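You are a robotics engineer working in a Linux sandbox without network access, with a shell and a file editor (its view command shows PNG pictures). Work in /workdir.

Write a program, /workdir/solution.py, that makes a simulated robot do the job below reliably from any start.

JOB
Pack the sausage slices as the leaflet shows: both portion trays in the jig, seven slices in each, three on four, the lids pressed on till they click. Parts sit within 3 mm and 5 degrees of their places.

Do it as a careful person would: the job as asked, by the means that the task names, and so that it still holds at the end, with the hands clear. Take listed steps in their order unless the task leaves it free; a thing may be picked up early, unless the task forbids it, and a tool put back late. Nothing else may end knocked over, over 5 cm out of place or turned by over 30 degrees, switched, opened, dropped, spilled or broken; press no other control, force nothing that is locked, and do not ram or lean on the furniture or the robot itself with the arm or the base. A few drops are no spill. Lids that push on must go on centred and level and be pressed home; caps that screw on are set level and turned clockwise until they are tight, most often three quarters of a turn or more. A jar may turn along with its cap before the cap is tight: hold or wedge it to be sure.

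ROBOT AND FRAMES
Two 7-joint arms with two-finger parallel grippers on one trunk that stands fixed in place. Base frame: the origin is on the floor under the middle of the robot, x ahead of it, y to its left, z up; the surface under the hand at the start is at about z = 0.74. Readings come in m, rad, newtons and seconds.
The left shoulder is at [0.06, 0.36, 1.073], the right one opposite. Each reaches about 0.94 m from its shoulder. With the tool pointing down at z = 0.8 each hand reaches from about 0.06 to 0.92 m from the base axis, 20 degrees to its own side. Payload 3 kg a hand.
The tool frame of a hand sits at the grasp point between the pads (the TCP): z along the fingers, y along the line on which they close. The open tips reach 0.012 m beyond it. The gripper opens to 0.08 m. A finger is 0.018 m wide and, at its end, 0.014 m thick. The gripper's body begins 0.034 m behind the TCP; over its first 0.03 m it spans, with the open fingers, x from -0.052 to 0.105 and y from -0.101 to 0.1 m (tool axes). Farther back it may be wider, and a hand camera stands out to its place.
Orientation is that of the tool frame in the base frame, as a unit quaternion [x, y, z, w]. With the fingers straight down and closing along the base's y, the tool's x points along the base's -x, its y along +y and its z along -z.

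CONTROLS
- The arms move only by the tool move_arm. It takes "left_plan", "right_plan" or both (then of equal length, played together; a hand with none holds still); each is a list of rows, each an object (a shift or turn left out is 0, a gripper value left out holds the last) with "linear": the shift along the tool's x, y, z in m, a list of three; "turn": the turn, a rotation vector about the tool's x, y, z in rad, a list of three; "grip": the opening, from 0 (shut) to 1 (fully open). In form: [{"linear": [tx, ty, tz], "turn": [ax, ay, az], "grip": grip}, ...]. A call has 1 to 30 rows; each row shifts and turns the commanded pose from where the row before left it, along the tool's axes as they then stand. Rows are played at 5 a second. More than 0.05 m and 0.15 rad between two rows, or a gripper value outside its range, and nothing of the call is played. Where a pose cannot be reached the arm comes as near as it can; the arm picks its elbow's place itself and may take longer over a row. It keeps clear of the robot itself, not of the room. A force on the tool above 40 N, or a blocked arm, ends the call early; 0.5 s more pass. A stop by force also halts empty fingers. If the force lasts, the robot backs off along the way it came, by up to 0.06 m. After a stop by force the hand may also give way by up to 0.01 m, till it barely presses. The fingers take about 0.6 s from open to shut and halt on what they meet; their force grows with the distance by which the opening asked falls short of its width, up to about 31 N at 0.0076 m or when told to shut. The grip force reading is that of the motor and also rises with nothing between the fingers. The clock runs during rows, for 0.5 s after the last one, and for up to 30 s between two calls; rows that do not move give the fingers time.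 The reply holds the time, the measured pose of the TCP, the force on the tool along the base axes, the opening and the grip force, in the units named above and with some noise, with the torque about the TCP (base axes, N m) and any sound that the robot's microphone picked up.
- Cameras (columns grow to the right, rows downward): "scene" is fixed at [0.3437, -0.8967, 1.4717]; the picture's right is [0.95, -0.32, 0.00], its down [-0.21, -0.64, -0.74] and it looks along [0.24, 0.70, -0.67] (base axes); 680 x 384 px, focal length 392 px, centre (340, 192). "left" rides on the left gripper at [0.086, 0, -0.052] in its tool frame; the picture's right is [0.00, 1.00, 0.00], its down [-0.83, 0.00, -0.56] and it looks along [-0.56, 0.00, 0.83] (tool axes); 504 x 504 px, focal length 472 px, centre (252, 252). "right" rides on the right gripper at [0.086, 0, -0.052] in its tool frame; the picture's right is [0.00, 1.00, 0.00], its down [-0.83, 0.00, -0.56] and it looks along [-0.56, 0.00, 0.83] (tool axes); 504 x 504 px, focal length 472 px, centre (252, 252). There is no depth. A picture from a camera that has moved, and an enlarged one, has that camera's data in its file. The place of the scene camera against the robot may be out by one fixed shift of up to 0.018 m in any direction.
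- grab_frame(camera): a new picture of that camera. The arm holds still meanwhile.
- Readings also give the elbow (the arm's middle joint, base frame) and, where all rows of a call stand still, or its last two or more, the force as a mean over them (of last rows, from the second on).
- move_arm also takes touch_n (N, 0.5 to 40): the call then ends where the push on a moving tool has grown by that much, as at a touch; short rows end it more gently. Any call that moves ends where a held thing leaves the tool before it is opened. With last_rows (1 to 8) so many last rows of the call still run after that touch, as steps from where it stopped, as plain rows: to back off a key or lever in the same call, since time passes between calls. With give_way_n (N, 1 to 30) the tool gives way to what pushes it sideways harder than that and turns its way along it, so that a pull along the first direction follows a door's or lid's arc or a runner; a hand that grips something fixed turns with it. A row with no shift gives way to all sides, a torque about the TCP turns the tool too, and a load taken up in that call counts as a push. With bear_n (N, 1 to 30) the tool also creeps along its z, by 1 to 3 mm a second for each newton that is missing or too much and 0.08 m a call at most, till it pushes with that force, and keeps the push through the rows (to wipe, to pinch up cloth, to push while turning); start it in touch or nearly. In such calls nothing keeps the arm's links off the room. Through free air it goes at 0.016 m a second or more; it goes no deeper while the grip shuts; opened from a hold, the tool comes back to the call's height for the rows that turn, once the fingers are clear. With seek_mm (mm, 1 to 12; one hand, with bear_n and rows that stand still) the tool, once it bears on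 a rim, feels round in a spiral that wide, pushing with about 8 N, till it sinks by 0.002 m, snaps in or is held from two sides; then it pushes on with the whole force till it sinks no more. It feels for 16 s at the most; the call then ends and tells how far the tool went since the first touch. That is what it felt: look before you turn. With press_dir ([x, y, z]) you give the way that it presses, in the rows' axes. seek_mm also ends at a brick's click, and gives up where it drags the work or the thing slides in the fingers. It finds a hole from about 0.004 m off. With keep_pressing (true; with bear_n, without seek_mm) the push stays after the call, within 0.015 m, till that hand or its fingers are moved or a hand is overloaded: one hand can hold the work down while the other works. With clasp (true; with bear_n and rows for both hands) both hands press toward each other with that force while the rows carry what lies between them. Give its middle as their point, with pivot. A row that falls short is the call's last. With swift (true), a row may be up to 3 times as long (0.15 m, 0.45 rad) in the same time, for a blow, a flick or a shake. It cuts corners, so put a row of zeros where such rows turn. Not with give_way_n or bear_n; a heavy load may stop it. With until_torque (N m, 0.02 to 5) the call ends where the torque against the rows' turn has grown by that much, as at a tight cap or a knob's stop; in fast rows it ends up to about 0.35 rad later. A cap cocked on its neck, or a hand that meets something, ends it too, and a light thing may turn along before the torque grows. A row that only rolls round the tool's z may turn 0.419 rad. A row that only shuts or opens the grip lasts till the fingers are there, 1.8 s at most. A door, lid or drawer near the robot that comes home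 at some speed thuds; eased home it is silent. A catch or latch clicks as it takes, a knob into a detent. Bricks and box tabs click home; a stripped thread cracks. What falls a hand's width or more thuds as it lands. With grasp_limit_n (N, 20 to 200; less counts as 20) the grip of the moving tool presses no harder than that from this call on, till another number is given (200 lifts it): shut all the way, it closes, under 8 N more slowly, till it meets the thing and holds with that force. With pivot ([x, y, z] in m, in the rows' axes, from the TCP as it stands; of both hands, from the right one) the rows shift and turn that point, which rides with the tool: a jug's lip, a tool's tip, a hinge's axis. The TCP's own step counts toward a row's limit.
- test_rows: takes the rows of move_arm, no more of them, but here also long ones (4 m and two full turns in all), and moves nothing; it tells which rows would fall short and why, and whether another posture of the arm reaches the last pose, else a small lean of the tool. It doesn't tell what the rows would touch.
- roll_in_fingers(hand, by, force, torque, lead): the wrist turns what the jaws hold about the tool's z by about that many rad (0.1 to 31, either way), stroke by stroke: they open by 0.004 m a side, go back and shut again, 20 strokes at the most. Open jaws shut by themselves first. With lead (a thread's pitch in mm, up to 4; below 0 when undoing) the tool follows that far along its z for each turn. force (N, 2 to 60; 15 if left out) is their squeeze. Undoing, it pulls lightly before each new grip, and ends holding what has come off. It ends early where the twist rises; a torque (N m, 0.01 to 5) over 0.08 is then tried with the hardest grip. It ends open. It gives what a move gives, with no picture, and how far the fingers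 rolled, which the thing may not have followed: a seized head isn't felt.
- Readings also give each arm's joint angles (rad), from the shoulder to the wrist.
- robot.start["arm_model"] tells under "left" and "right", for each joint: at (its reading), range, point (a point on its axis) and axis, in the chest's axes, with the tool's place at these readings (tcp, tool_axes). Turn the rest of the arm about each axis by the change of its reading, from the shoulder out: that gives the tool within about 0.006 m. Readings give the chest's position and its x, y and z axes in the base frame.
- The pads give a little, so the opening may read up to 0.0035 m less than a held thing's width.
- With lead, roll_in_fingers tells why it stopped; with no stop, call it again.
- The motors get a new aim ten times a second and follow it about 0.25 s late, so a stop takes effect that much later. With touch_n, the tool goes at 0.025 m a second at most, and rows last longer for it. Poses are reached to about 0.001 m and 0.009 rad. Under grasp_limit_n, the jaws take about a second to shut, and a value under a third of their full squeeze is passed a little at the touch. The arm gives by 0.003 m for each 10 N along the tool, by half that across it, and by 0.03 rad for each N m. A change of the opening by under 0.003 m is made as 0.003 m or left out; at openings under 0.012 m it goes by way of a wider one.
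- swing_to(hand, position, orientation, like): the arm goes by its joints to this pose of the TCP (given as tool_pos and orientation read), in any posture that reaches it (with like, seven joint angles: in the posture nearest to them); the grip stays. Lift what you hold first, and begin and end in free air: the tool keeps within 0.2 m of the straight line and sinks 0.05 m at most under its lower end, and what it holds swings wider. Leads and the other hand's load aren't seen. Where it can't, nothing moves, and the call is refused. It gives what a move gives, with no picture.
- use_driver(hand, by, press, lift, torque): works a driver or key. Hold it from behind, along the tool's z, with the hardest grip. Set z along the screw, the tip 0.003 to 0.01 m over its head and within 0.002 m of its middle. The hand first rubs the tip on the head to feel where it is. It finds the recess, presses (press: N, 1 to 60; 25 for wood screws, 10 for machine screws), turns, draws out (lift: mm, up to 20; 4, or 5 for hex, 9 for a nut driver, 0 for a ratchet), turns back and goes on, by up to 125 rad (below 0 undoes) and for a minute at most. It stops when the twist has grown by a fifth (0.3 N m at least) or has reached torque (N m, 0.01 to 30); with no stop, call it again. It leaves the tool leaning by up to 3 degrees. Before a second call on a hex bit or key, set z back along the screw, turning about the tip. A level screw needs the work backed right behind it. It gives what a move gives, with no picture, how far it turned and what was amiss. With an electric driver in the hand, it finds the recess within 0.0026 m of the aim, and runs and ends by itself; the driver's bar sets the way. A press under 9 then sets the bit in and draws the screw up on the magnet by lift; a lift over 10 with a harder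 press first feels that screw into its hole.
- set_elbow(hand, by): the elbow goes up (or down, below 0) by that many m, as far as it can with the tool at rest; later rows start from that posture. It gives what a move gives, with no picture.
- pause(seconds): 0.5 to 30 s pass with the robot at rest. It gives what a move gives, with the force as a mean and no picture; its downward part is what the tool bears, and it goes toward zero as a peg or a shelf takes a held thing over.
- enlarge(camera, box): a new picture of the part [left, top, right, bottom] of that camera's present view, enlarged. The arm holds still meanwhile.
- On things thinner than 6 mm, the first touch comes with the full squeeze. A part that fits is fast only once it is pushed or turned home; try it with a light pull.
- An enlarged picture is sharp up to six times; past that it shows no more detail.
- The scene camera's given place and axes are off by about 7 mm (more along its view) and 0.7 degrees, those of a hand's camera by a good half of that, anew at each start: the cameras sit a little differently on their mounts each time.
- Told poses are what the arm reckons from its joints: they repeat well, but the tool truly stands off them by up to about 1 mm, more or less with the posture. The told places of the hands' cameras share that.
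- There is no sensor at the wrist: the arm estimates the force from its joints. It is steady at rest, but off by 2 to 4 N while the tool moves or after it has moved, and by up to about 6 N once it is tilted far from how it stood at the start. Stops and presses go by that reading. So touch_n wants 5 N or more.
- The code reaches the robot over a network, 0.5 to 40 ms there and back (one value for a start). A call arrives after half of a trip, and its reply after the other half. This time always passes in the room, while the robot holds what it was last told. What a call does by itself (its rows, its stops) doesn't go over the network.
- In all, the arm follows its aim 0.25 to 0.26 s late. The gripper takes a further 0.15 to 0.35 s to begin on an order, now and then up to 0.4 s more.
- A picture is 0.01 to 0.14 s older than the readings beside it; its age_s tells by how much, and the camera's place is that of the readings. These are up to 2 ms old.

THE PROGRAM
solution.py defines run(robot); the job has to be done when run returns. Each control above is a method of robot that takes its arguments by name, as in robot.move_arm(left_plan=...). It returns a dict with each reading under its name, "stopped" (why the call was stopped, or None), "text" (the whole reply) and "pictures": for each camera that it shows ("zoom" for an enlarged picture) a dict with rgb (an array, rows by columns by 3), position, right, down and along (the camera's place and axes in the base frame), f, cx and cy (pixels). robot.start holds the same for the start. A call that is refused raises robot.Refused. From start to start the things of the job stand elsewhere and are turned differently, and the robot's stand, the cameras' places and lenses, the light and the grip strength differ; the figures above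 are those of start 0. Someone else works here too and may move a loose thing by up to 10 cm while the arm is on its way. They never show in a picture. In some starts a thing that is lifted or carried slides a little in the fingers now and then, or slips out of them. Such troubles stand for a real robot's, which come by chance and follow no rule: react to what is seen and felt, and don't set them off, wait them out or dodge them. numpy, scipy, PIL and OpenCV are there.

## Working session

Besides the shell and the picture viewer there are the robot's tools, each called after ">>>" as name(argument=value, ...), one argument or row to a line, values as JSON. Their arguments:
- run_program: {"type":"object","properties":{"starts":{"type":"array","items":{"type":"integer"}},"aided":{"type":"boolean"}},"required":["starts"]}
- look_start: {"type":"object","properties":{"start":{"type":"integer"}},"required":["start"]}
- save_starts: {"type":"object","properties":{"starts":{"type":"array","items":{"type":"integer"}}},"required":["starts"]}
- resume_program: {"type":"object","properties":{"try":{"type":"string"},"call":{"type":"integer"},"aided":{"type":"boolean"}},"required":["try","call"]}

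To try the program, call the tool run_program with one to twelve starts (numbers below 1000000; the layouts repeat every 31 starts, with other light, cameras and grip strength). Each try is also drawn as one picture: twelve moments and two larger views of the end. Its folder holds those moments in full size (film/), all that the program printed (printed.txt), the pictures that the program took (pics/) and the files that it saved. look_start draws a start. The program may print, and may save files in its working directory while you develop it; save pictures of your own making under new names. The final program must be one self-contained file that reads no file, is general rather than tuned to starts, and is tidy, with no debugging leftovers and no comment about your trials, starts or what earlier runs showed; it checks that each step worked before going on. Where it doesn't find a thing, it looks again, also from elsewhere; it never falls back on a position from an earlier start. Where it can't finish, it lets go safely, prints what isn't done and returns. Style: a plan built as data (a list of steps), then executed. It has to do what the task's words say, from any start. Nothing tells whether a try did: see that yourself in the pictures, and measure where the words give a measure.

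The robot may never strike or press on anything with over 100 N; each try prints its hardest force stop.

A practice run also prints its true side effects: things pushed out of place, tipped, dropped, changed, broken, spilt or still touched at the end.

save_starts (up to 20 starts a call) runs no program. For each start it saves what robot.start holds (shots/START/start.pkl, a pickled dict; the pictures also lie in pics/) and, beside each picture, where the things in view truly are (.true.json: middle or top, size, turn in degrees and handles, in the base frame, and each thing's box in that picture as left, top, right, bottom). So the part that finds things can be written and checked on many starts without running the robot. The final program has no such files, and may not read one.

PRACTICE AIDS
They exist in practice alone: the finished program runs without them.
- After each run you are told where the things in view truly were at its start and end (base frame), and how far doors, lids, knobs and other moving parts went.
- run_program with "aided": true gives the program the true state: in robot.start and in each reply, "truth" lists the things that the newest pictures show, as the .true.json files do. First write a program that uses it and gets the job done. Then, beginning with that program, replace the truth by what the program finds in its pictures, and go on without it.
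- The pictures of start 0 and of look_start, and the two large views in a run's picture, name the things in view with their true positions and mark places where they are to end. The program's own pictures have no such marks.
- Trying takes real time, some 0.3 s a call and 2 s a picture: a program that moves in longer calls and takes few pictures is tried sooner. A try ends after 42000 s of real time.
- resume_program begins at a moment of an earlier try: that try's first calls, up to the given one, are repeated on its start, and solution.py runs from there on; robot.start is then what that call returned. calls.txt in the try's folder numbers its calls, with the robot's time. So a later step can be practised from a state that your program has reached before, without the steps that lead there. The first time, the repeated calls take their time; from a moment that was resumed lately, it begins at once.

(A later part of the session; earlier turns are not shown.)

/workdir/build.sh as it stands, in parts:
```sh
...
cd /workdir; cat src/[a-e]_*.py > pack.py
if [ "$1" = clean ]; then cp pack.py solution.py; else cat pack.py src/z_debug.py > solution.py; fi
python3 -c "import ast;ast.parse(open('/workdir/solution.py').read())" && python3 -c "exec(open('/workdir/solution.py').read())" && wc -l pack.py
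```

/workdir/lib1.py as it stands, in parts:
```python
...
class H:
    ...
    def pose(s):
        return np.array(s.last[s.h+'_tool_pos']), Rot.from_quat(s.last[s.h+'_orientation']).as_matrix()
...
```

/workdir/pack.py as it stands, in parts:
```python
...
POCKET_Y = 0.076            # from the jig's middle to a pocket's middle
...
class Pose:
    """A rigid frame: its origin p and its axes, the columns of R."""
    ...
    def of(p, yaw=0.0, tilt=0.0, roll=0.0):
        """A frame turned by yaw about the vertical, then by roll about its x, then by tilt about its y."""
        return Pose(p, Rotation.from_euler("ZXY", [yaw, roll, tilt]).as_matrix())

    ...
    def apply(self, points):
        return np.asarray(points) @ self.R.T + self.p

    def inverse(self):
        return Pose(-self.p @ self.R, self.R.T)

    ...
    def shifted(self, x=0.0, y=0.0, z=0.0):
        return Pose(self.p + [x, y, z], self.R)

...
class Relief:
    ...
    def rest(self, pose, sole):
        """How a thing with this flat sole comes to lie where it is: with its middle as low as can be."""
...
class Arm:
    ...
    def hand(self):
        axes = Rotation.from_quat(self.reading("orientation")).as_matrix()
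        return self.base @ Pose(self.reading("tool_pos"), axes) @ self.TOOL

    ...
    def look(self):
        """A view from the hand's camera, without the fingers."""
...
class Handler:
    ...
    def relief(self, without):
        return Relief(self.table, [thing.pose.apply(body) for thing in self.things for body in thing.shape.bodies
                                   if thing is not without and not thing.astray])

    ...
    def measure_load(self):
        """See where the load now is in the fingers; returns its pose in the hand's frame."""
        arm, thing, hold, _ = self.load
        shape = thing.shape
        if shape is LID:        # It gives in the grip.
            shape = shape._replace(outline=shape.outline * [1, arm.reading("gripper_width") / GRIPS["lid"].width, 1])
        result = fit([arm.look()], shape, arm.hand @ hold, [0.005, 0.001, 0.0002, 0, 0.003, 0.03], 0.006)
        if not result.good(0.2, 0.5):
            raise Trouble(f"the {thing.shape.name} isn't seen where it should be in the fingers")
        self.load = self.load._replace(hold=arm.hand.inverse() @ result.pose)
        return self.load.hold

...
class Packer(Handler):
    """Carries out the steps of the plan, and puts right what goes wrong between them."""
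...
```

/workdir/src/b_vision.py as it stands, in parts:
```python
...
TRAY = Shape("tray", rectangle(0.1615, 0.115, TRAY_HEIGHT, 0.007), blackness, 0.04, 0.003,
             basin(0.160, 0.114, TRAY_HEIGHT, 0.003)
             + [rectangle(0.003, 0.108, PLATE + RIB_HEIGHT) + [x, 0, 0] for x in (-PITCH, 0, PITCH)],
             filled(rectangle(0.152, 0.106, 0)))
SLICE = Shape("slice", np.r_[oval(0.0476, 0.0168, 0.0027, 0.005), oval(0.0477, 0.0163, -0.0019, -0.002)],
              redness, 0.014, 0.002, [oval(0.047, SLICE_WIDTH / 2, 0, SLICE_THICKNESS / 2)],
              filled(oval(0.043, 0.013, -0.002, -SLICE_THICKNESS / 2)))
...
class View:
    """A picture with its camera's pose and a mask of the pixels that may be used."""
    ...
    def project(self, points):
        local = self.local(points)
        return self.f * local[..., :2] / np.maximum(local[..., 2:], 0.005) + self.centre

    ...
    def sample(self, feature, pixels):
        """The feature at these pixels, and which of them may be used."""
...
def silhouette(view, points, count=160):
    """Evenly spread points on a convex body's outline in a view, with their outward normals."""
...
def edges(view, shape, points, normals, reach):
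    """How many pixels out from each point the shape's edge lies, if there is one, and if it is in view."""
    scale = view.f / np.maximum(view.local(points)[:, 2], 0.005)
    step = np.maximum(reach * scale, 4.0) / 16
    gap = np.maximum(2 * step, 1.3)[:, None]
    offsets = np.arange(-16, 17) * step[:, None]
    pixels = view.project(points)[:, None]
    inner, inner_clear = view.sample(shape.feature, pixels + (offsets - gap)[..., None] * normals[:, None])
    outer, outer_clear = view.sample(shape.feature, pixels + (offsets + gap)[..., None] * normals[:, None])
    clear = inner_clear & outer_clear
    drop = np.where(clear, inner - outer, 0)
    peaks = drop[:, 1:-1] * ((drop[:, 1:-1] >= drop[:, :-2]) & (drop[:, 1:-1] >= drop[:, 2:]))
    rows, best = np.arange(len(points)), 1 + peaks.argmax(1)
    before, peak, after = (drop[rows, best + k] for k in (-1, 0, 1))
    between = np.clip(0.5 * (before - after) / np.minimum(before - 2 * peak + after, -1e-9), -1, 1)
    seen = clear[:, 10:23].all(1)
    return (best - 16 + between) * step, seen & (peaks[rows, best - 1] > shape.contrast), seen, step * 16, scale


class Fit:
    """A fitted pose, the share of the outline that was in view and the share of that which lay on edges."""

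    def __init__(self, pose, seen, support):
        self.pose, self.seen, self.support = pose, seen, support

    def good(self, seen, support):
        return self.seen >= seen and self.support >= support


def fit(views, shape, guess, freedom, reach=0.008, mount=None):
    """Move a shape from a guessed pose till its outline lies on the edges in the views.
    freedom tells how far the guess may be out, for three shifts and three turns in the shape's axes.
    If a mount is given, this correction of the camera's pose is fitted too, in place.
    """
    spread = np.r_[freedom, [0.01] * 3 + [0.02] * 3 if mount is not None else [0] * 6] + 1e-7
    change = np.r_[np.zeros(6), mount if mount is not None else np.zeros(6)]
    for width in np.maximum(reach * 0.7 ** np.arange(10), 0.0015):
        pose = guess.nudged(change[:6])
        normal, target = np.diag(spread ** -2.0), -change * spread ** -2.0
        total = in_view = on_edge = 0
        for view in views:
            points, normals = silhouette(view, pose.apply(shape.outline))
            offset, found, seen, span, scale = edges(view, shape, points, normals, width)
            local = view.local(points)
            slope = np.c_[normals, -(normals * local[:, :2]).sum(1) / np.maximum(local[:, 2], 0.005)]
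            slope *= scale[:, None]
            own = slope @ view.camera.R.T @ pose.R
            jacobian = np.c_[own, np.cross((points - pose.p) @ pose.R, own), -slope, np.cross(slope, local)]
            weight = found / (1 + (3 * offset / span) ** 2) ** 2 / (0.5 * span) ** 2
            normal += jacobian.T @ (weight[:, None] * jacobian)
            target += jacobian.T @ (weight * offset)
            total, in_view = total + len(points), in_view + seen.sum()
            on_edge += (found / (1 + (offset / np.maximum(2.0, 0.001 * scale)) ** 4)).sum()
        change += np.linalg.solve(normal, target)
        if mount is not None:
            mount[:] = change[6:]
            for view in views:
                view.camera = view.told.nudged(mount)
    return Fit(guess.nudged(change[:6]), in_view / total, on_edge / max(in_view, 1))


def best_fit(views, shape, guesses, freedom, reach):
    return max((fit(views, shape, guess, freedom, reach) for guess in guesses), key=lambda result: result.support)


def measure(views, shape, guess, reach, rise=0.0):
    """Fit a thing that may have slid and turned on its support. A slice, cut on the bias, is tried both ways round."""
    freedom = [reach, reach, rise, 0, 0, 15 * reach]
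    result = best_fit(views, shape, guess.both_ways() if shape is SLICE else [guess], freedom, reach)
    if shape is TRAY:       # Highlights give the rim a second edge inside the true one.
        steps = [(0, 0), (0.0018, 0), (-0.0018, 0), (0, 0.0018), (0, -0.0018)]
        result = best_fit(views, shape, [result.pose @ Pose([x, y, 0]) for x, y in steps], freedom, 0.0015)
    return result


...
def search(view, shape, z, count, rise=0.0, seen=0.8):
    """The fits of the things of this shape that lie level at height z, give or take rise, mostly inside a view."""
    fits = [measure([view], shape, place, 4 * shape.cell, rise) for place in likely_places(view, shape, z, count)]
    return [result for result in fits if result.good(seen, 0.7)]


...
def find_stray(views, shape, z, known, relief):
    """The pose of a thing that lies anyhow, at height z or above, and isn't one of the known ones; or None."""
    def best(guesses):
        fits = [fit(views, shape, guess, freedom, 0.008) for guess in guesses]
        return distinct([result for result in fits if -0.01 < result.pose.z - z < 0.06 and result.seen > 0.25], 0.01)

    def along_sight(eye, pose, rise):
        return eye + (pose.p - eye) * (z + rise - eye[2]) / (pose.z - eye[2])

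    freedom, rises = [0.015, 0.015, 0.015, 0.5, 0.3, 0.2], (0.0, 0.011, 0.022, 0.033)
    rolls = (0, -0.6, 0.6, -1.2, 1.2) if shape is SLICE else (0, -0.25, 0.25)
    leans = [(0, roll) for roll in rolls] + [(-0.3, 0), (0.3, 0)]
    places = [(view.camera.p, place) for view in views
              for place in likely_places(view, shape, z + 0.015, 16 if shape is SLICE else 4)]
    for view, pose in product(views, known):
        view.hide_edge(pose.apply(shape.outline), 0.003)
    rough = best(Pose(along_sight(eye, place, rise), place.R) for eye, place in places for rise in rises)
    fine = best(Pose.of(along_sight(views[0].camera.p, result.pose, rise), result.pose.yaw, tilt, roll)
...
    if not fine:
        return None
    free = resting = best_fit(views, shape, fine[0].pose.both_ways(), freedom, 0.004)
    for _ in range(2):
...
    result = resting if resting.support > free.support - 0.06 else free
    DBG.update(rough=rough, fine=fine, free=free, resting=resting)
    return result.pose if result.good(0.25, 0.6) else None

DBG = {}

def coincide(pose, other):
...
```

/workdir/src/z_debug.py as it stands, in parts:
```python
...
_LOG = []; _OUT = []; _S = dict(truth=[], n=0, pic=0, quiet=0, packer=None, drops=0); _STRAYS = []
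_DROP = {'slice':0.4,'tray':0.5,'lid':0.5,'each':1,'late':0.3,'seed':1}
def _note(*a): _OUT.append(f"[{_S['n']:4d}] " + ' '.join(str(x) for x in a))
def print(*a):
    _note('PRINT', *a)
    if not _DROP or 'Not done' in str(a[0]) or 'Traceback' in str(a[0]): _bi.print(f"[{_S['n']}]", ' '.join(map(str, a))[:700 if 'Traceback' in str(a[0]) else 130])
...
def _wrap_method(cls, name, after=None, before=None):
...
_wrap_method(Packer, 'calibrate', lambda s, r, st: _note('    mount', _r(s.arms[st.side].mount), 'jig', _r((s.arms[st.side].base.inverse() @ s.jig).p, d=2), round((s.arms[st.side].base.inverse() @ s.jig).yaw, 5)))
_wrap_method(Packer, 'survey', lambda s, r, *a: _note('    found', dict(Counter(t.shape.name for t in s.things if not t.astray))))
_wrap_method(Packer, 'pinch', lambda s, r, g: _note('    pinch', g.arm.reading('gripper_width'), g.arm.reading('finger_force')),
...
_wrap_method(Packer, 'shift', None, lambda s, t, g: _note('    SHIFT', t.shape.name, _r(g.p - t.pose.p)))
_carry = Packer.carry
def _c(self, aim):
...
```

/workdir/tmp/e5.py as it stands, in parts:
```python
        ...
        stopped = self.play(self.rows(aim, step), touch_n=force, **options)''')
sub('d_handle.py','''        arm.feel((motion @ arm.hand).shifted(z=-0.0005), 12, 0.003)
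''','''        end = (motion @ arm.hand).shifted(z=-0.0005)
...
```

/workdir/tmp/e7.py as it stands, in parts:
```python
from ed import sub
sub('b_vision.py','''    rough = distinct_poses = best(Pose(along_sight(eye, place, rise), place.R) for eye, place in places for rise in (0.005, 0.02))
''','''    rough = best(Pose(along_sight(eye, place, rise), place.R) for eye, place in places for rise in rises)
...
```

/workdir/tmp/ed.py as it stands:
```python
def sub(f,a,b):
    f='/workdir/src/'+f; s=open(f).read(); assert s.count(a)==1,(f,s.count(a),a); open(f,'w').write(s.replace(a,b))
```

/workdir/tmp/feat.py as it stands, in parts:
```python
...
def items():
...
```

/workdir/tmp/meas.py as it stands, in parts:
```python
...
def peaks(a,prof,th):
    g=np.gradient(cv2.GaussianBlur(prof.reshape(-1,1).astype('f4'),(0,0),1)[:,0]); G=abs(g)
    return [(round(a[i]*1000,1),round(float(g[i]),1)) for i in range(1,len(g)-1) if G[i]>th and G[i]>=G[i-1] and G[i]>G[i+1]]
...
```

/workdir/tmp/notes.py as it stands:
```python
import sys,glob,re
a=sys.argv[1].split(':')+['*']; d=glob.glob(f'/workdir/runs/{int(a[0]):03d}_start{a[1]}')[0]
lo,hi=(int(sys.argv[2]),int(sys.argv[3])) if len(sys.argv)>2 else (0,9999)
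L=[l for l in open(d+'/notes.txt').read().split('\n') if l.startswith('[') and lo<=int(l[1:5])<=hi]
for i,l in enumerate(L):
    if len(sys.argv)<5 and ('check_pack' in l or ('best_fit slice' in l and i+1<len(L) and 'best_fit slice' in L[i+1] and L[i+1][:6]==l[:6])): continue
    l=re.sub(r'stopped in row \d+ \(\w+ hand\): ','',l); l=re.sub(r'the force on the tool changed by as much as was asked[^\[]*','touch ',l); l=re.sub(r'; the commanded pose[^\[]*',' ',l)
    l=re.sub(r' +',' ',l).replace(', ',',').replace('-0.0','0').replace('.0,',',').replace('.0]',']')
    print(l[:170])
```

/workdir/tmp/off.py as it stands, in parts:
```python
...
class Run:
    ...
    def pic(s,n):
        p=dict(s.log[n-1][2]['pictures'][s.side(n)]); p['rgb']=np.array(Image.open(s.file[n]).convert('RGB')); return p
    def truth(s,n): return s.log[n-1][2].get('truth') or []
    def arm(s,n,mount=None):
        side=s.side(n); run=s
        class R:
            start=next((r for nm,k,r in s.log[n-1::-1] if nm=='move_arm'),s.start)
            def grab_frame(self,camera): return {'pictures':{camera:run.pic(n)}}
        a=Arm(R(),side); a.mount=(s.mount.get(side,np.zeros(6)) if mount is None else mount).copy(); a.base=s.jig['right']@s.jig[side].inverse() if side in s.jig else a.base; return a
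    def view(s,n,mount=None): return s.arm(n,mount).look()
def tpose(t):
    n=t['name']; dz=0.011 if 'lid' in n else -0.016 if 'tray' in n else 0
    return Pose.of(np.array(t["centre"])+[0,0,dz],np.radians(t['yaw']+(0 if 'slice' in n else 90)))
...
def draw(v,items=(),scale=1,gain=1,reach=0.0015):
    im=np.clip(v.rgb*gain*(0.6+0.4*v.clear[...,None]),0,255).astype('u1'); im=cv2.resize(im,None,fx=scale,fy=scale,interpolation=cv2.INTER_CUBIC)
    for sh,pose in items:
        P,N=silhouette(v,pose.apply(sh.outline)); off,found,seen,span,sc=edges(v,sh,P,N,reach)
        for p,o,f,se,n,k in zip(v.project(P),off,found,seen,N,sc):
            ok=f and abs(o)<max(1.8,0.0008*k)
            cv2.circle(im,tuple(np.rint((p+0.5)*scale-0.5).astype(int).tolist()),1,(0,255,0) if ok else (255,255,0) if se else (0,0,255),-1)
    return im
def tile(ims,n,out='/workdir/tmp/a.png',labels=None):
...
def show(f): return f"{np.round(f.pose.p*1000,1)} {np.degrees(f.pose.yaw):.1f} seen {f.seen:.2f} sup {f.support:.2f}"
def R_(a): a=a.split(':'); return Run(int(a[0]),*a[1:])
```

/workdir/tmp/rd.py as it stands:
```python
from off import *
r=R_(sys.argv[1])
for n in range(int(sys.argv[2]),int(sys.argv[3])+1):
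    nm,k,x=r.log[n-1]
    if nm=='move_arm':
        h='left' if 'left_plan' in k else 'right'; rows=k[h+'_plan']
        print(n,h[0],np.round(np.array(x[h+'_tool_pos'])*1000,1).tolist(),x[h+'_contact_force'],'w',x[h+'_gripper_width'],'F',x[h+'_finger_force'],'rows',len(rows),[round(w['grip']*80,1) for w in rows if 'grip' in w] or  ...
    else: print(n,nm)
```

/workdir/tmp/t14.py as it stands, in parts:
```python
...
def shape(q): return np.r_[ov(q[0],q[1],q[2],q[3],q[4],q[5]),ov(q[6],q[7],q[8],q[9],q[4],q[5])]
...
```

```bash
cd /workdir/tmp && python3 - <<'EOF'
import re,glob
for d in sorted(glob.glob('/workdir/runs/0[12][0-9]*/notes.txt')):
    L=open(d).read().split('\n'); o=[]; step=''
    for l in L:
        if re.search(r'\] (lay_slice|set_lid)',l): step=l.split()[-2] if 'lay_slice' in l else 'L'
        m=re.search(r'\]     fit (slice|lid) moved \[(.*?)\] (\S+) seen (\S+) sup (\S+)',l)
        if m:
            v=[float(x) for x in m[2].split(',')]; o.append(f"{step}:{(v[0]**2+v[1]**2)**.5:.1f}/{float(m[3]):.0f}/{m[5][1:]}")
    if o: print(d.split('/')[3],' '.join(o))
EOF
```

```text
012_start0 0:0.9/-0/.95 0:1.0/-0/.98 0:1.2/-0/.95 0:0.6/0/.91 0:1.3/-0/.99 0:0.4/0/.97 0:2.2/0/.78 0:4.0/0/.83 1:1.8/0/.60 1:6.7/1/.63 1:0.9/1/.65 1:1.2/-1/.32 1:1.3/0/.68 1:1.5/-0/.53 1:1.5/0/.65 L:0.8/-0/.67 L:0.5/0/.97 L:0.9/0/.66 L:0.6/-0/.99
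013_start1 0:1.0/0/.00 0:0.6/0/.00 0:0.9/-0/.00 0:1.4/1/.98 0:1.6/0/.99 0:0.5/1/.00 0:1.1/0/.87 0:1.0/-0/.91 1:0.9/0/.00 1:0.7/-0/.99 1:0.4/1/.00 1:1.4/0/.59 1:2.7/-0/.59 1:0.9/0/.78 L:0.6/-0/.67 L:0.4/-0/.71
013_start3 0:0.6/0/.84 0:0.7/1/.90 0:0.4/0/.89 0:1.0/0/.91 0:0.5/1/.90 0:0.9/1/.89 0:0.9/-0/.86 0:0.9/0/.88 1:1.6/0/.91 1:1.3/0/.90 1:1.1/0/.92 1:0.6/0/.72 1:0.7/0/.56 1:0.8/0/.76 L:0.8/0/.62 L:2.5/0/.65
014_start2 0:1.3/0/.95 0:1.5/0/.94 0:1.3/1/.95 0:1.0/0/.93 0:1.3/0/.97 0:1.2/0/.97
018_start6 0:0.8/-0/.72 0:0.5/-0/.74 0:0.4/-1/.78 0:0.8/-1/.76 0:0.3/-1/.76 0:0.8/-1/.74 0:0.4/-1/.75
020_start5 0:0.7/1/.95 0:0.0/0/.98 0:0.6/1/.84 0:1.5/-1/.88 0:0.8/1/.87 0:1.6/-0/.90 0:1.4/1/.92 1:1.3/1/.44 1:0.2/1/.45 1:0.5/1/.43 1:0.3/-0/.40 1:0.4/0/.40 1:1.1/0/.44 1:0.8/0/.43 1:0.5/1/.40
020_start6 0:1.1/0/.83 0:1.2/-1/.88 0:0.8/0/.81 0:1.0/-0/.86 0:0.8/0/.97 0:0.1/1/.90 0:0.7/0/.92
```

```bash
cd /workdir/tmp && python3 - <<'EOF'
import re,glob
for d in ['012_start0','013_start1','013_start3']:
    L=open(f'/workdir/runs/{d}/notes.txt').read().split('\n'); o=[]; step=''
    for l in L:
        if re.search(r'\] (lay_slice|set_lid)',l): step=l.split()[-2] if 'lay_slice' in l else 'L'
        m=re.search(r'\[ *(\d+)\]     best_fit slice moved \[(.*?)\] (\S+) seen (\S+) sup (\S+) ERR (\[.*?\])',l)
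        if m and step=='1' and float(m[5])<0.85: o.append(f"{m[1]}:{m[5][1:]}{m[6].replace(' ','')}")
    print(d,' '.join(o))
EOF
```

```text
012_start0 352:.81[-0.8,1.5,-0.7] 359:.84[-0.9,3.2,-0.7] 366:.84[-1.5,-0.3,-0.7]
013_start1 
013_start3 
```

```bash
cd /workdir/tmp && python3 notes.py 20:6 480 548 | grep -v "STOP\|pinch" | cut -c1-120; python3 rd.py 20:6 495 505; python3 notes.py 20:6 0 50 | grep mount; python3 notes.py 20:6 215 256 | grep -v "STOP\|pinch" | cut -c1-120
```

```text
[ 480] fit slice moved [-0.1,0.7,0] 0.0 seen 0.33 sup 0.92 ERR [-1,0.4,-0.5] 0.1 tilt 0/0
[ 487] measure tray moved [-0.5,-1.2,0] 0.1 seen 1.00 sup 0.99 ERR [-1.7,-0.7,-0.3] 0.3 tilt 0/0
[ 487] best_fit slice moved [0.2,-2.3,0] -0.3 seen 1.00 sup 0.99 ERR [-1.2,-0.9,-0.3] 0 tilt 0/0
[ 487] DRAG [599,-57,753] [-0.2,2.3,0] 0.3
[ 495] measure tray moved [-2.1,-0.7,0] 0.0 seen 1.00 sup 0.85 ERR [-3.2,-0.3,-0.3] 0.1 tilt 0/0
[ 495] best_fit slice moved [2.1,-0.2,0] 0.0 seen 1.00 sup 0.82 ERR [-0.9,-0.4,-0.3] 0.2 tilt 0/0
[ 495] SHIFT tray [2.1,0.7,0]
[ 497] grasp left [578,1,771] [0,0,0] open 0.028 hold [0,-55,-28]
[ 505] measure tray moved [-1.4,-0.5,0] 0 seen 1.00 sup 0.83 ERR [-3.6,-0.1,-0.3] 0.1 tilt 0/0
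[ 505] best_fit slice moved [2.3,-0.3,0] 0.0 seen 1.00 sup 0.83 ERR [-1,-1.3,-0.3] 0.1 tilt 0/0
[ 505] SHIFT tray [1.4,0.5,0]
[ 507] grasp left [578,1,771] [0,0,0] open 0.028 hold [0,-55,-28]
[ 515] measure tray moved [-1.6,-0.5,0] -0.2 seen 1.00 sup 0.86 ERR [-3.8,0,-0.3] -0.1 tilt 0/0
[ 515] best_fit slice moved [2.4,-0.3,0] 0 seen 1.00 sup 0.83 ERR [-0.2,-1.3,-0.3] -0.1 tilt 0/0
[ 515] SHIFT tray [1.6,0.5,0]
[ 517] grasp left [578,1,771] [0,0,0] open 0.028 hold [0,-55,-28]
[ 525] measure tray moved [-1.7,-0.4,0] -0.1 seen 1.00 sup 0.85 ERR [-3.8,0.1,-0.3] 0 tilt 0/0
[ 525] best_fit slice moved [2.1,-0.1,0] -0.2 seen 1.00 sup 0.83 ERR [-0.5,-1,-0.3] -0.3 tilt 0/0
[ 525] DRAG [522,-53,753] [-1.6,-0.6,0] -1.4
[ 533] measure tray moved [-1.6,-0.5,0] -0.1 seen 1.00 sup 0.85 ERR [-2.8,0,-0.3] 0.0 tilt 0/0
[ 533] best_fit slice moved [2.2,-0.1,0] -0.2 seen 1.00 sup 0.82 ERR [-0.3,-1.1,-0.3] -0.2 tilt 0/0
[ 533] DRAG [639,-53,753] [-3,-0.7,0] 0.3
[ 540] measure tray moved [-0.7,-0.6,0] 0.0 seen 1.00 sup 0.93 ERR [-0.8,-0.2,-0.3] 0.2 tilt 0/0
[ 540] best_fit slice moved [-0.5,-0.2,0] -0.2 seen 1.00 sup 0.82 ERR [-1.1,-0.3,-0.3] 0 tilt 0/0
[ 540] DRAG [518,-54,753] [2.9,-0.2,0] -0.2
[ 548] measure tray moved [-0.5,-0.9,0] 0 seen 1.00 sup 0.93 ERR [-0.7,-0.5,-0.3] 0.1 tilt 0/0
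[ 548] best_fit slice moved [-0.6,0,0] -0.2 seen 1.00 sup 0.83 ERR [-1,-0.5,-0.3] -0.1 tilt 0/0
[ 548] lay_slice right 1 -1
495 grab_frame
496 l [578.3, 0.4, 816.2] [1.4, -1.3, 0.7] w 0.0398 F 0.0 rows 7 [28.0]  
497 l [578.4, 0.4, 807.7] [-0.5, -0.7, 0.6] w 0.0268 F 0.1 rows 3   
498 l [578.2, 0.3, 772.8] [-0.6, -0.3, 0.5] w 0.0268 F 0.0 rows 9  7.0 
499 l [578.4, 0.8, 772.8] [-3.1, 0.5, 1.0] w 0.0024 F 20.7 rows 1 [0.0]  
500 l [578.4, 0.8, 772.8] [-2.5, 0.2, 0.2] w 0.0024 F 21.5 rows 2   
501 l [579.4, 1.3, 772.6] [-4.3, -0.3, -1.0] w 0.0024 F 21.0 rows 2  10 
502 l [580.2, 1.1, 772.4] [-1.6, -0.7, -1.1] w 0.0275 F 0.0 rows 1 [28.0]  
503 l [580.3, 1.4, 816.0] [-0.6, -0.5, -0.1] w 0.0275 F 0.2 rows 5   
504 l [615.5, -55.4, 891.1] [2.2, -1.2, -1.3] w 0.0801 F 0.0 rows 7 [80.0]  
505 grab_frame
[ 28] mount [0.1,0.9,-3.9,2.8,6.1,-8.4] jig [580.02,-129.53,743.7] 0.00231
[ 48] mount [-0.6,-2.1,2.1,-7.1,-5.7,3.3] jig [579.77,-130.21,745.2] 00439
[ 224] measure tray moved [1.1,0.7,0] 0 seen 0.99 sup 0.94 ERR [-0.7,0.2,-0.3] 0.1 tilt 0/0
[ 224] best_fit slice moved [-0.7,0.9,0] -3.1 seen 1.00 sup 1.00 ERR [-0.6,0.2,-0.3] 0.0 tilt 0/0
[ 224] DRAG [638,-204,753] [0.7,-0.9,0] 3.1
[ 232] measure tray moved [1.1,-1.2,0] -0.1 seen 1.00 sup 0.98 ERR [-0.7,-1.7,-0.3] 0.1 tilt 0/0
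[ 232] best_fit slice moved [0.3,-0.2,0] -0.5 seen 1.00 sup 0.99 ERR [-0.7,-1.8,-0.3] -0.5 tilt 0/0
[ 232] SHIFT tray [-1.1,1.2,0]
[ 235] grasp right [581,-262,770] [0,0,0] open 0.028 hold [0,55,-26]
[ 243] measure tray moved [1.1,1.1,0] 0.3 seen 1.00 sup 0.98 ERR [0.3,-0.4,-0.3] 0.4 tilt 0/0
[ 243] best_fit slice moved [0.3,0,0] 0.0 seen 1.00 sup 1.00 ERR [0.4,0,-0.3] 0.5 tilt 0/0
[ 243] SHIFT tray [-1.1,-1.1,0]
[ 245] grasp right [582,-260,770] [0,0,0] open 0.028 hold [0,55,-26]
[ 253] measure tray moved [0.3,1.5,0] 0.1 seen 1.00 sup 0.99 ERR [0.5,0,-0.3] 0.2 tilt 0/0
[ 253] best_fit slice moved [-0.1,0.8,0] 0.2 seen 1.00 sup 1.00 ERR [1.2,0.1,-0.3] 0.4 tilt 0/0
[ 253] SHIFT tray [-0.3,-1.5,0]
[ 255] grasp right [581,-259,770] [0,0,0] open 0.028 hold [0,55,-26]
```

```bash
cd /workdir/tmp && cat > tr1.py <<'EOF'
from off import *
r=R_('20:6'); ims=[]
for n in (505,):
    v=r.view(n); goal=r.jig['right']@Pose([0,POCKET_Y,0])
    f=measure([v],TRAY,goal,0.005); print(show(f))
    t=[t for t in r.truth(n) if t['name']=='portion tray' and t['centre'][1]>-0.1][0]; print(t)
    for dx in np.arange(-1,5,0.5):
        print(dx, round(fit([v],TRAY,f.pose.shifted(x=dx/1000),[0]*6,0.0015).support,2), show(fit([v],TRAY,f.pose.shifted(x=dx/1000),[0.005,0.005,0,0,0,0.07],0.0015)))
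    ims.append(draw(v,[(TRAY,f.pose)],2.6,1.6)[200:1050]); 
tile(ims,1)
EOF
python3 tr1.py
```

```text
[578.4 -54.1 743.7] 0.1 seen 1.00 sup 0.82
{'name': 'portion tray', 'centre': [0.582, -0.054, 0.76], 'size': [0.114, 0.16, 0.032], 'yaw': -90.0, 'tilt': 0, 'foot_top_z': [0.744, 0.776]}
-1.0 0.73 [578.4 -54.1 743.7] 0.1 seen 1.00 sup 0.83
-0.5 0.82 [578.4 -54.1 743.7] 0.1 seen 1.00 sup 0.82
0.0 0.83 [578.4 -54.1 743.7] 0.1 seen 1.00 sup 0.83
0.5 0.79 [578.4 -54.1 743.7] 0.1 seen 1.00 sup 0.83
1.0 0.7 [578.4 -54.1 743.7] 0.1 seen 1.00 sup 0.83
1.5 0.7 [581.1 -54.1 743.7] 0.1 seen 1.00 sup 0.81
2.0 0.77 [581.1 -54.1 743.7] 0.1 seen 1.00 sup 0.81
2.5 0.81 [581.1 -54.1 743.7] 0.1 seen 1.00 sup 0.81
3.0 0.81 [581.1 -54.1 743.7] 0.1 seen 1.00 sup 0.81
3.5 0.74 [581.1 -54.1 743.7] 0.1 seen 1.00 sup 0.81
4.0 0.64 [581.1 -54.1 743.7] 0.1 seen 1.00 sup 0.81
4.5 0.79 [583.  -54.1 743.7] 0.1 seen 1.00 sup 0.79
```

View /workdir/tmp/a.png

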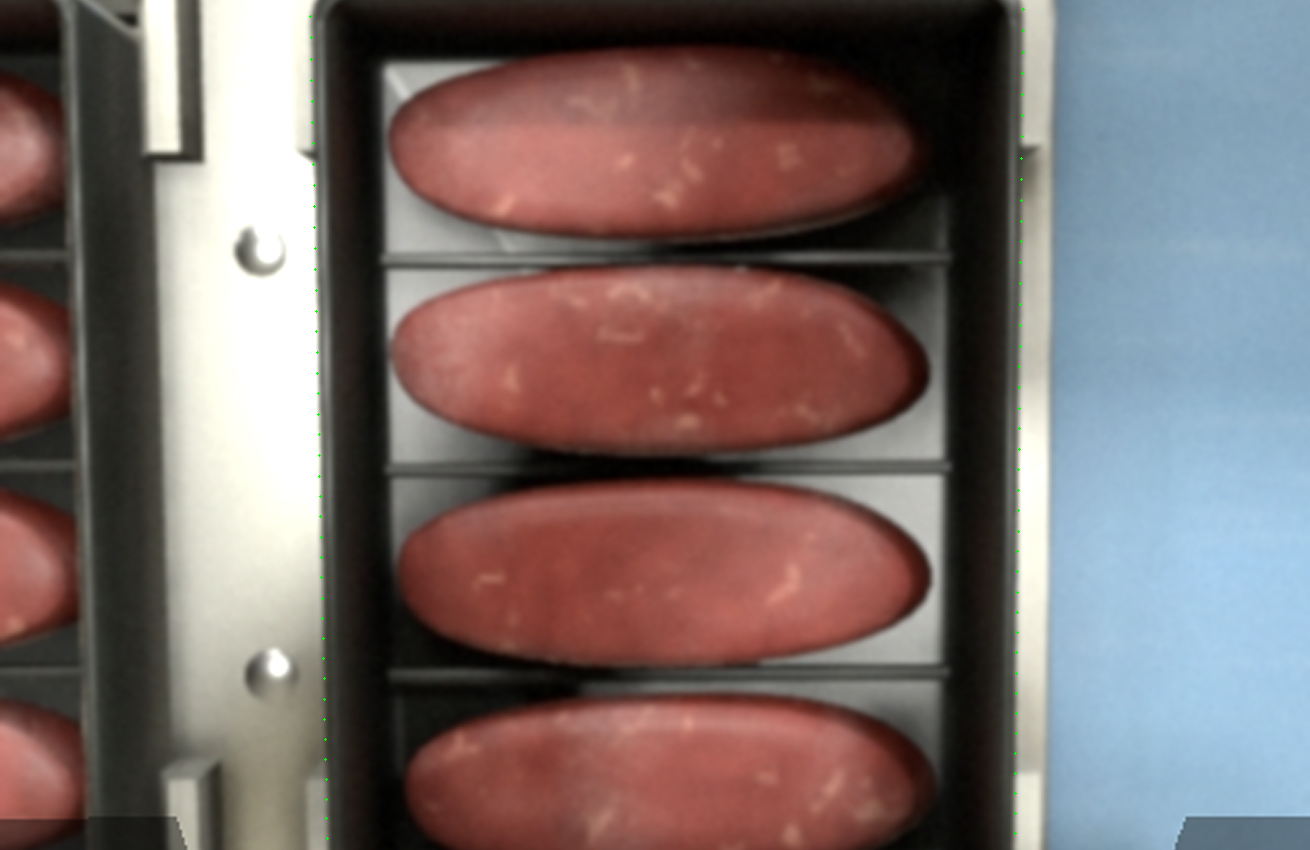

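```bash
cd /workdir/tmp && cat > tr2.py <<'EOF'
from off import *
r=R_('20:6'); ims=[]
# rectified strips across the four rims, in the truth frame
for n in (487,505,540,253):
    v=r.view(n); y0=-0.054 if n>300 else -0.205
    t=min([t for t in r.truth(n) if t['name']=='portion tray'],key=lambda t:abs(t['centre'][1]-y0)); P=Pose.of([*t['centre'][:2],0.7437])
    raw=np.asarray(r.pic(n)['rgb'],np.float32); row=[]
    for sx in (-1,1):
        g=np.stack(np.meshgrid(sx*np.arange(0.070,0.096,0.0001),np.arange(-0.07,0.07,0.0002),[0.032],indexing='ij'),-1)[:,:,0]
        px=v.project(P.apply(g)).astype('f4'); im=cv2.remap(raw,px,None,cv2.INTER_CUBIC)
        im=np.clip(255*(np.clip(im,0,255)/255)**0.6,0,255).astype('u1'); im[107,::8]=(255,255,0); row.append(im)
    ims+=row
tile(ims,2)
EOF
python3 tr2.py
```

```text
(no output)
```

View /workdir/tmp/a.png

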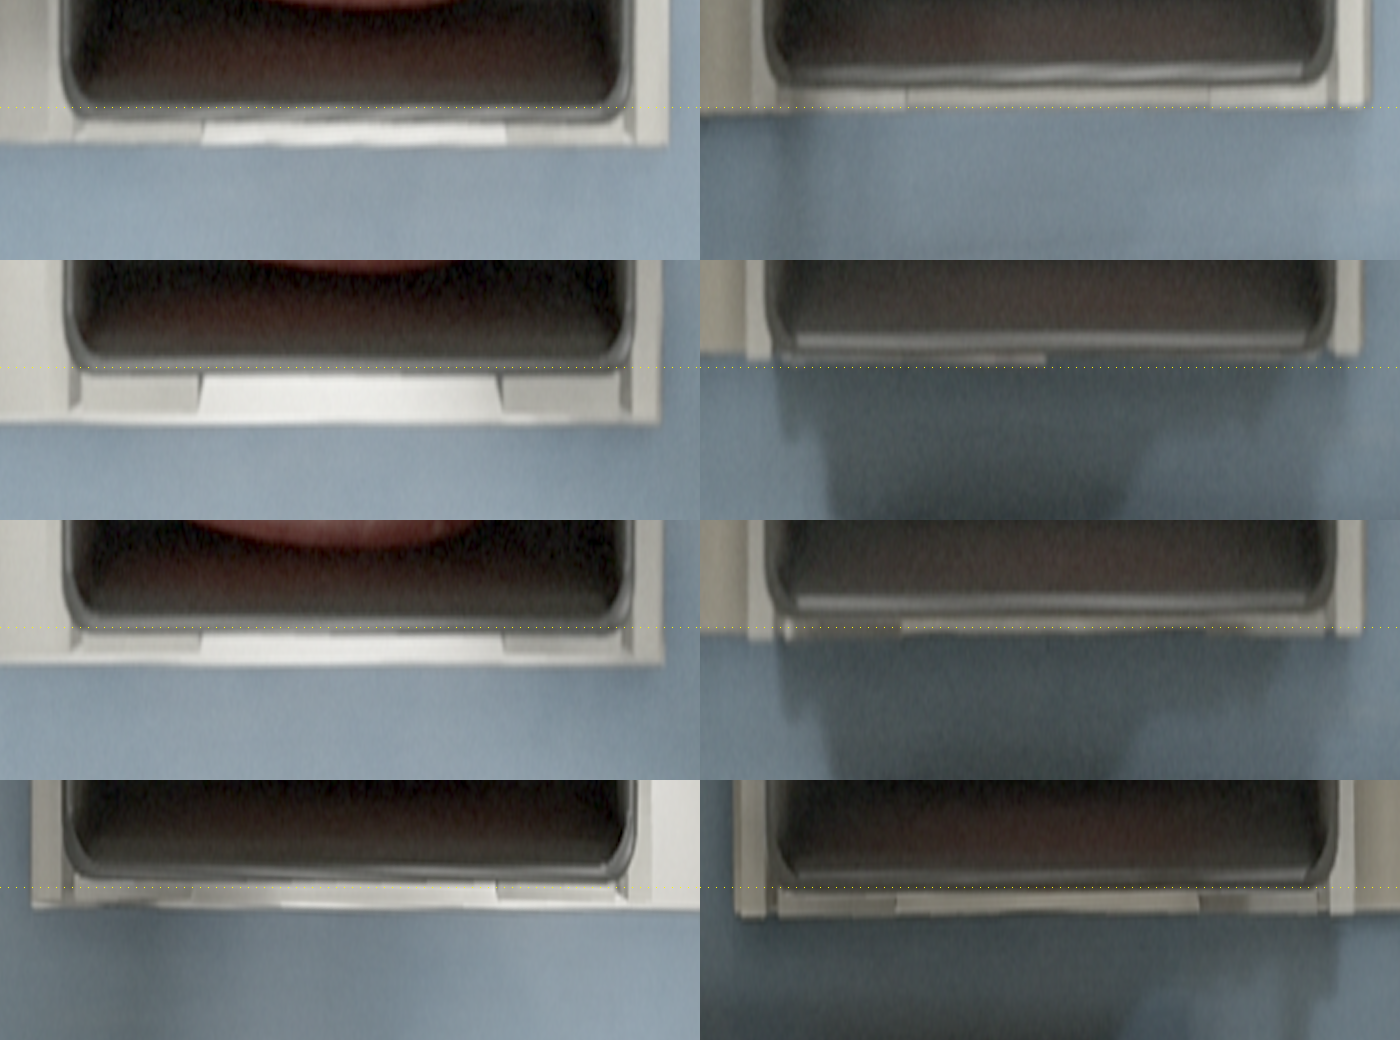

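```bash
cd /workdir/tmp && cat > tr3.py <<'EOF'
from off import *
import re
cases=[]
for run in ('12:0','13:1','13:3','14:2','18:6','20:5','20:6'):
    r=R_(run)
    for i,l in enumerate(r.notes):
        if 'measure tray' in l and any('check_pack' in m for m in r.notes[i-1:i]) or ('measure tray' in l and 'best_fit slice' in r.notes[i+1]):
            n=int(l[1:5])
            if run=='14:2' and n>450 or n>620: continue
            v=r.view(n); c=v.camera.apply([0,0,0.215]); J=r.jig['right']
            goal=min((J@Pose([0,s*POCKET_Y,0]) for s in (-1,1)),key=lambda g:np.linalg.norm(g.p[:2]-c[:2]))
            ts=[t for t in r.truth(n) if t['name']=='portion tray' and np.linalg.norm(np.array(t['centre'][:2])-goal.p[:2])<0.01]
            if not ts: continue
            errs=[]
            for t in r.truth(n):
                if 'slice' in t['name'] and abs(t['centre'][1]-goal.p[1])<0.01 and abs(t['centre'][0]-goal.p[0])<0.07 and t['tilt']<3:
                    f=fit([v],SLICE,tpose(t),[0.003,0.003,0,0,0,0.05],0.003)
                    if f.support>0.85: errs.append(f.pose.p[:2]-t['centre'][:2])
            cases.append((run,n,np.asarray(r.pic(n)['rgb']),v.camera.p,v.camera.R,v.f,v.centre,v.clear.astype('u1'),goal.p,goal.R,np.array(ts[0]['centre'][:2]),np.mean(errs,0) if errs else None))
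print(len(cases)); pickle.dump(cases,open('traycases.pkl','wb'))
EOF
python3 tr3.py
cat > tr4.py <<'EOF'
from off import *
def mk(c):
    run,n,rgb,p,R,f,ce,clear,gp,gR,t,bias=c
    v=View(dict(position=p,right=R[:,0],down=R[:,1],along=R[:,2],f=f,cx=ce[0]+.5,cy=ce[1]+.5,rgb=rgb),Pose([0,0,0]),np.zeros(6)); v.clear=clear.astype('f4')
    return v,Pose(gp,gR),t+(bias if bias is not None else 0)
def drops(v,pose):
    P,N=silhouette(v,pose.apply(TRAY.outline)); px=v.project(P)[:,None]; o=np.linspace(-1.5,1.5,7)
    a,ca=v.sample(blackness,px+(o-1.3)[None,:,None]*N[:,None]); b,cb=v.sample(blackness,px+(o+1.3)[None,:,None]*N[:,None])
    return np.where(ca&cb,a-b,0).max(1)
C=pickle.load(open('traycases.pkl','rb')); res={}
for c in C:
    v,goal,t=mk(c); fr=[0.005,0.005,0,0,0,0.075]
    f0=fit([v],TRAY,goal,fr,0.005)
    fs=[fit([v],TRAY,f0.pose@Pose([x,y,0]),fr,0.0015) for x,y in [(0,0),(.0018,0),(-.0018,0),(0,.0018),(0,-.0018),(.0034,0),(-.0034,0)]]
    D=[np.maximum(drops(v,f.pose),0) for f in fs]
    for name,sc in dict(old=[f.support for f in fs[:5]],lin=[d.mean() for d in D],sqrt=[np.sqrt(d).mean() for d in D],cap=[np.minimum(d,.25).mean() for d in D]).items():
        res.setdefault(name,[]).append((fs[int(np.argmax(sc))].pose.p[:2]-t)*1000)
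    res.setdefault('first',[]).append((f0.pose.p[:2]-t)*1000)
for k,e in res.items():
    e=np.array(e); bad=np.nonzero(np.abs(e).max(1)>1.5)[0]
    print(k,len(e),'mean',e.mean(0),'sd',e.std(0),'bad',len(bad),[(C[i][0],C[i][1],np.round(e[i],1).tolist()) for i in bad][:8])
EOF
python3 tr4.py
```

```text
158
old 158 mean [0.0301 0.147 ] sd [0.7485 0.4179] bad 8 [('18:6', 100, [-2.7, 0.1]), ('18:6', 335, [-1.6, -1.5]), ('20:6', 124, [-3.7, -0.2]), ('20:6', 495, [-2.3, 0.1]), ('20:6', 505, [-2.5, 1.0]), ('20:6', 515, [-2.6, 0.3]), ('20:6', 525, [-2.5, 0.2]), ('20:6', 533, [-2.2, 0.3])]
lin 158 mean [0.1453 0.1473] sd [0.4818 0.4179] bad 1 [('18:6', 335, [-1.6, -1.5])]
sqrt 158 mean [0.1445 0.1473] sd [0.4803 0.4178] bad 1 [('18:6', 335, [-1.6, -1.5])]
cap 158 mean [0.1446 0.1472] sd [0.4803 0.4178] bad 1 [('18:6', 335, [-1.6, -1.5])]
first 158 mean [0.047  0.1466] sd [0.6863 0.4179] bad 7 [('13:1', 126, [-2.0, 0.5]), ('14:2', 339, [-2.8, -0.1]), ('14:2', 409, [-2.3, 0.2]), ('18:6', 100, [-2.7, 0.1]), ('18:6', 224, [-2.5, 0.0]), ('18:6', 335, [-1.6, -1.5]), ('20:5', 123, [-2.2, 0.2])]
```

```bash
cd /workdir/tmp && cat > e8.py <<'EOF'
from ed import sub
sub('b_vision.py','''    """How many pixels out from each point the shape's edge lies, if there is one, and if it is in view."""''',
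'''    """How many pixels out from each point the shape's edge lies, its contrast (0 for none), and if it is in view."""''')
sub('b_vision.py','''    seen = clear[:, 10:23].all(1)
    return (best - 16 + between) * step, seen & (peaks[rows, best - 1] > shape.contrast), seen, step * 16, scale
''','''    seen, contrast = clear[:, 10:23].all(1), peaks[rows, best - 1]
    return (best - 16 + between) * step, contrast * seen * (contrast > shape.contrast), seen, step * 16, scale
''')
sub('b_vision.py','''class Fit:
    """A fitted pose, the share of the outline that was in view and the share of that which lay on edges."""

    def __init__(self, pose, seen, support):
        self.pose, self.seen, self.support = pose, seen, support
''','''class Fit(namedtuple("Fit", "pose seen support strength")):
    """A fitted pose, the share of its outline that was in view, the share of that on edges, and their strength."""
''')
sub('b_vision.py','total = in_view = on_edge = 0','total = in_view = on_edge = strength = 0')
sub('b_vision.py','offset, found, seen, span, scale = edges(','offset, contrast, seen, span, scale = edges(')
sub('b_vision.py','weight = found / (1','weight = (contrast > 0) / (1')
sub('b_vision.py','''            on_edge += (found / (1 + (offset / np.maximum(2.0, 0.001 * scale)) ** 4)).sum()
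''','''            match = (contrast > 0) / (1 + (offset / np.maximum(2.0, 0.001 * scale)) ** 4)
            on_edge, strength = on_edge + match.sum(), strength + match @ np.sqrt(contrast)
''')
sub('b_vision.py','on_edge / max(in_view, 1))','on_edge / max(in_view, 1), strength / total)')
sub('b_vision.py','''        steps = [(0, 0), (0.0018, 0), (-0.0018, 0), (0, 0.0018), (0, -0.0018)]
        result = best_fit(views, shape, [result.pose @ Pose([x, y, 0]) for x, y in steps], freedom, 0.0015)
''','''        steps = [(x, 0, 0) for x in (0, 0.0018, -0.0018, 0.0034, -0.0034)] + [(0, 0.0018, 0), (0, -0.0018, 0)]
        result = max((fit(views, shape, result.pose @ Pose(step), freedom, 0.0015) for step in steps),
                     key=lambda result: result.strength)
''')
sub('b_vision.py','''    result = resting if resting.support > free.support - 0.06 else free
    DBG.update(rough=rough, fine=fine, free=free, resting=resting)
    return result.pose if result.good(0.25, 0.6) else None

DBG = {}
''','''    if not free.good(0.25, 0.65):
        return None
    for _ in range(2):
        resting = fit(views, shape, relief.rest(resting.pose, shape.sole), [0.004, 0.004, 0.001, 0, 0, 0.05], 0.004)
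    return resting.pose if resting.support > 0.8 * free.support else free.pose
''')
sub('b_vision.py','''    for _ in range(2):
        resting = fit(views, shape, relief.rest(resting.pose, shape.sole), [0.004, 0.004, 0.001, 0, 0, 0.05], 0.004)
    if not free''','''    if not free''')
sub('d_handle.py','''        result = fit([arm.look()], shape, arm.hand @ hold, [0.005, 0.001, 0.0002, 0, 0.003, 0.03], 0.006)
        if not result.good(0.2, 0.5):''','''        guesses = [arm.hand @ hold @ Pose([x, 0, 0]) for x in (0, -0.007, 0.007)]
        result = best_fit([arm.look()], shape, guesses, [0.005, 0.001, 0.0002, 0, 0.003, 0.03], 0.006)
        if not result.good(0.2, 0.25):''')
sub('z_debug.py',"'late':0.3,'seed':1}","'late':0.3,'seed':1}")
s=open('/workdir/src/z_debug.py').read()
s=s.replace("_wrap_method(Packer, 'survey',","_wrap_method(Packer, 'measure_load', None, lambda s: _note('    in hand'))\n_wrap_method(Packer, 'survey',")
s=s.replace("_carry = Packer.carry","MOST_TROUBLES = 5\n_loc = Packer.locate\ndef _l(self, thing):\n    try: return _loc(self, thing)\n    except Trouble as t:\n        if 'found' in str(t): raise RuntimeError('NOT FOUND')\n        raise\nPacker.locate = _l\n_carry = Packer.carry")
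open('/workdir/src/z_debug.py','w').write(s)
EOF
python3 e8.py && cd .. && ./build.sh && sed -n '/^def find_stray/,/^def coincide/p' pack.py && cd tmp && python3 - <<'EOF'
from off import *
# in-hand fits with the three guesses
import re
for run in ('12:0','13:1','13:3','20:5'):
    r=R_(run); o=[]
    for l in r.notes:
        if re.search(r'\]     fit slice',l):
            n=int(l[1:5]); a=r.arm(n); v=a.look()
            best=None
            for yaw in (0,np.pi):
                h=a.hand@Pose.of([0,0,-0.009],yaw); fs=[fit([v],SLICE,h@Pose([x,0,0]),[0.005,0.001,0.0002,0,0.003,0.03],0.006) for x in (0,-.007,.007)]
                if best is None or fs[0].support>best[0].support: best=fs
            b=max(best,key=lambda f:f.support); o.append(f"{np.linalg.norm(b.pose.p-best[0].pose.p)*1000:.1f}")
    print(run,' '.join(o))
EOF
```

```text
1243 pack.py
def find_stray(views, shape, z, known, relief):
    """The pose of a thing that lies anyhow, at height z or above, and isn't one of the known ones; or None."""
    def best(guesses):
        fits = [fit(views, shape, guess, freedom, 0.008) for guess in guesses]
        return distinct([result for result in fits if -0.01 < result.pose.z - z < 0.06 and result.seen > 0.25], 0.01)

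    def along_sight(eye, pose, rise):
        return eye + (pose.p - eye) * (z + rise - eye[2]) / (pose.z - eye[2])

    freedom, rises = [0.015, 0.015, 0.015, 0.5, 0.3, 0.2], (0.0, 0.011, 0.022, 0.033)
    rolls = (0, -0.6, 0.6, -1.2, 1.2) if shape is SLICE else (0, -0.25, 0.25)
    leans = [(0, roll) for roll in rolls] + [(-0.3, 0), (0.3, 0)]
    places = [(view.camera.p, place) for view in views
              for place in likely_places(view, shape, z + 0.015, 16 if shape is SLICE else 4)]
    for view, pose in product(views, known):
        view.hide_edge(pose.apply(shape.outline), 0.003)
    rough = best(Pose(along_sight(eye, place, rise), place.R) for eye, place in places for rise in rises)
    fine = best(Pose.of(along_sight(views[0].camera.p, result.pose, rise), result.pose.yaw, tilt, roll)
                for result in rough[:4] for rise in rises for tilt, roll in leans)
    if not fine:
        return None
    free = resting = best_fit(views, shape, fine[0].pose.both_ways(), freedom, 0.004)
    if not free.good(0.25, 0.65):
        return None
    for _ in range(2):
        resting = fit(views, shape, relief.rest(resting.pose, shape.sole), [0.004, 0.004, 0.001, 0, 0, 0.05], 0.004)
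    return resting.pose if resting.support > 0.8 * free.support else free.pose

def coincide(pose, other):
12:0 0.0 0.0 0.0 0.1 0.0 0.0 0.0 0.1 0.0 0.1 0.0 0.0 0.3 0.0 0.0
13:1 0.0 0.0 0.0 0.0 0.0 0.0 0.0 0.0 0.0 0.0 0.0 0.0 0.0 0.1
13:3 0.1 0.0 0.1 0.2 0.1 0.0 0.7 0.2 0.1 0.0 0.0 0.0 0.0 0.0
20:5 0.1 0.1 0.1 0.0 0.6 0.0 0.1 0.0 6.0 5.7 0.0 6.9 5.6 0.0 6.6
```

```bash
cd /workdir/tmp && python3 - <<'EOF'
from off import *
import re
for run in ('12:0','13:1','13:3','20:5'):
    r=R_(run); o=[]
    for l in r.notes:
        if re.search(r'\]     fit slice',l):
            n=int(l[1:5]); a=r.arm(n); v=a.look()
            best=None
            for yaw in (0,np.pi):
                h=a.hand@Pose.of([0,0,-0.009],yaw); fs=[fit([v],SLICE,h@Pose([x,0,0]),[0.005,0.001,0.0002,0,0.003,0.03],0.006) for x in (0,-.007,.007,-0.012,0.012)]
                if best is None or fs[0].strength>best[0].strength: best=fs
            if min(f.support for f in best[:1])<0.8: o.append('\n   '+str(n)+' '+' '.join(f"{(a.hand.inverse()@f.pose).p[0]*1000:.1f}:{f.support:.2f}/{f.strength*100:.1f}" for f in best))
    print(run,' '.join(o))
EOF
```

```text
12:0 
   301 2.1:0.80/8.5 2.2:0.81/8.8 -2.5:0.35/4.1 9.6:0.23/1.4 -6.9:0.31/3.3 
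   378 1.6:0.80/5.1 -7.1:0.27/2.3 1.9:0.80/5.1 -12.5:0.31/2.8 13.4:0.58/2.4 
   444 2.4:0.69/4.0 -6.0:0.22/1.5 4.7:0.50/2.4 -12.2:0.30/2.3 13.6:0.48/1.7
13:1 
   504 1.8:0.72/5.0 -2.7:0.36/2.6 2.7:0.65/4.2 -11.6:0.20/1.7 13.1:0.49/2.2 
   536 2.3:0.61/3.9 1.5:0.57/3.9 2.5:0.58/3.7 -11.0:0.09/0.8 13.8:0.58/2.5 
   571 0.1:0.76/5.3 0.1:0.77/5.4 1.4:0.73/4.7 -11.2:0.25/2.2 10.7:0.52/2.6
13:3 
   550 0.8:0.77/6.3 2.2:0.59/5.1 -1.2:0.58/5.1 8.7:0.31/1.7 -10.7:0.15/1.4 
   603 -0.6:0.70/4.0 -0.7:0.68/4.0 8.2:0.42/1.8 -12.6:0.14/0.9 11.4:0.40/1.6 
   621 0.9:0.56/2.7 -5.3:0.16/0.9 5.0:0.44/1.8 -12.5:0.11/0.7 12.6:0.51/1.7 
   644 0.4:0.77/4.3 0.4:0.78/4.3 1.8:0.67/3.2 -10.4:0.21/1.3 11.7:0.48/1.8
20:5 
   462 1.6:0.45/2.3 -8.8:0.08/0.4 6.9:0.39/1.8 -13.4:0.15/0.9 13.6:0.55/1.9 
   509 0.0:0.45/2.6 -0.9:0.45/2.6 5.9:0.47/2.2 -11.4:0.09/0.5 11.7:0.57/2.1 
   524 0.8:0.44/2.4 0.4:0.43/2.4 6.5:0.48/2.1 -12.5:0.11/0.6 12.8:0.55/2.0 
   542 1.1:0.45/2.3 -7.9:0.07/0.3 6.7:0.44/2.0 -12.5:0.14/0.8 13.0:0.54/1.9 
   559 0.5:0.40/2.2 -0.7:0.36/2.2 7.4:0.49/2.2 -14.3:0.16/1.0 12.0:0.60/2.2 
   578 1.5:0.44/2.4 -8.7:0.11/0.6 7.1:0.45/2.1 -11.5:0.09/0.5 13.2:0.54/1.9 
   597 1.1:0.46/2.3 0.6:0.42/2.3 6.7:0.39/1.8 -13.1:0.08/0.4 13.0:0.57/2.0 
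   613 0.3:0.37/2.1 -0.7:0.36/2.2 6.9:0.51/2.4 -13.2:0.10/0.6 12.1:0.61/2.2
```

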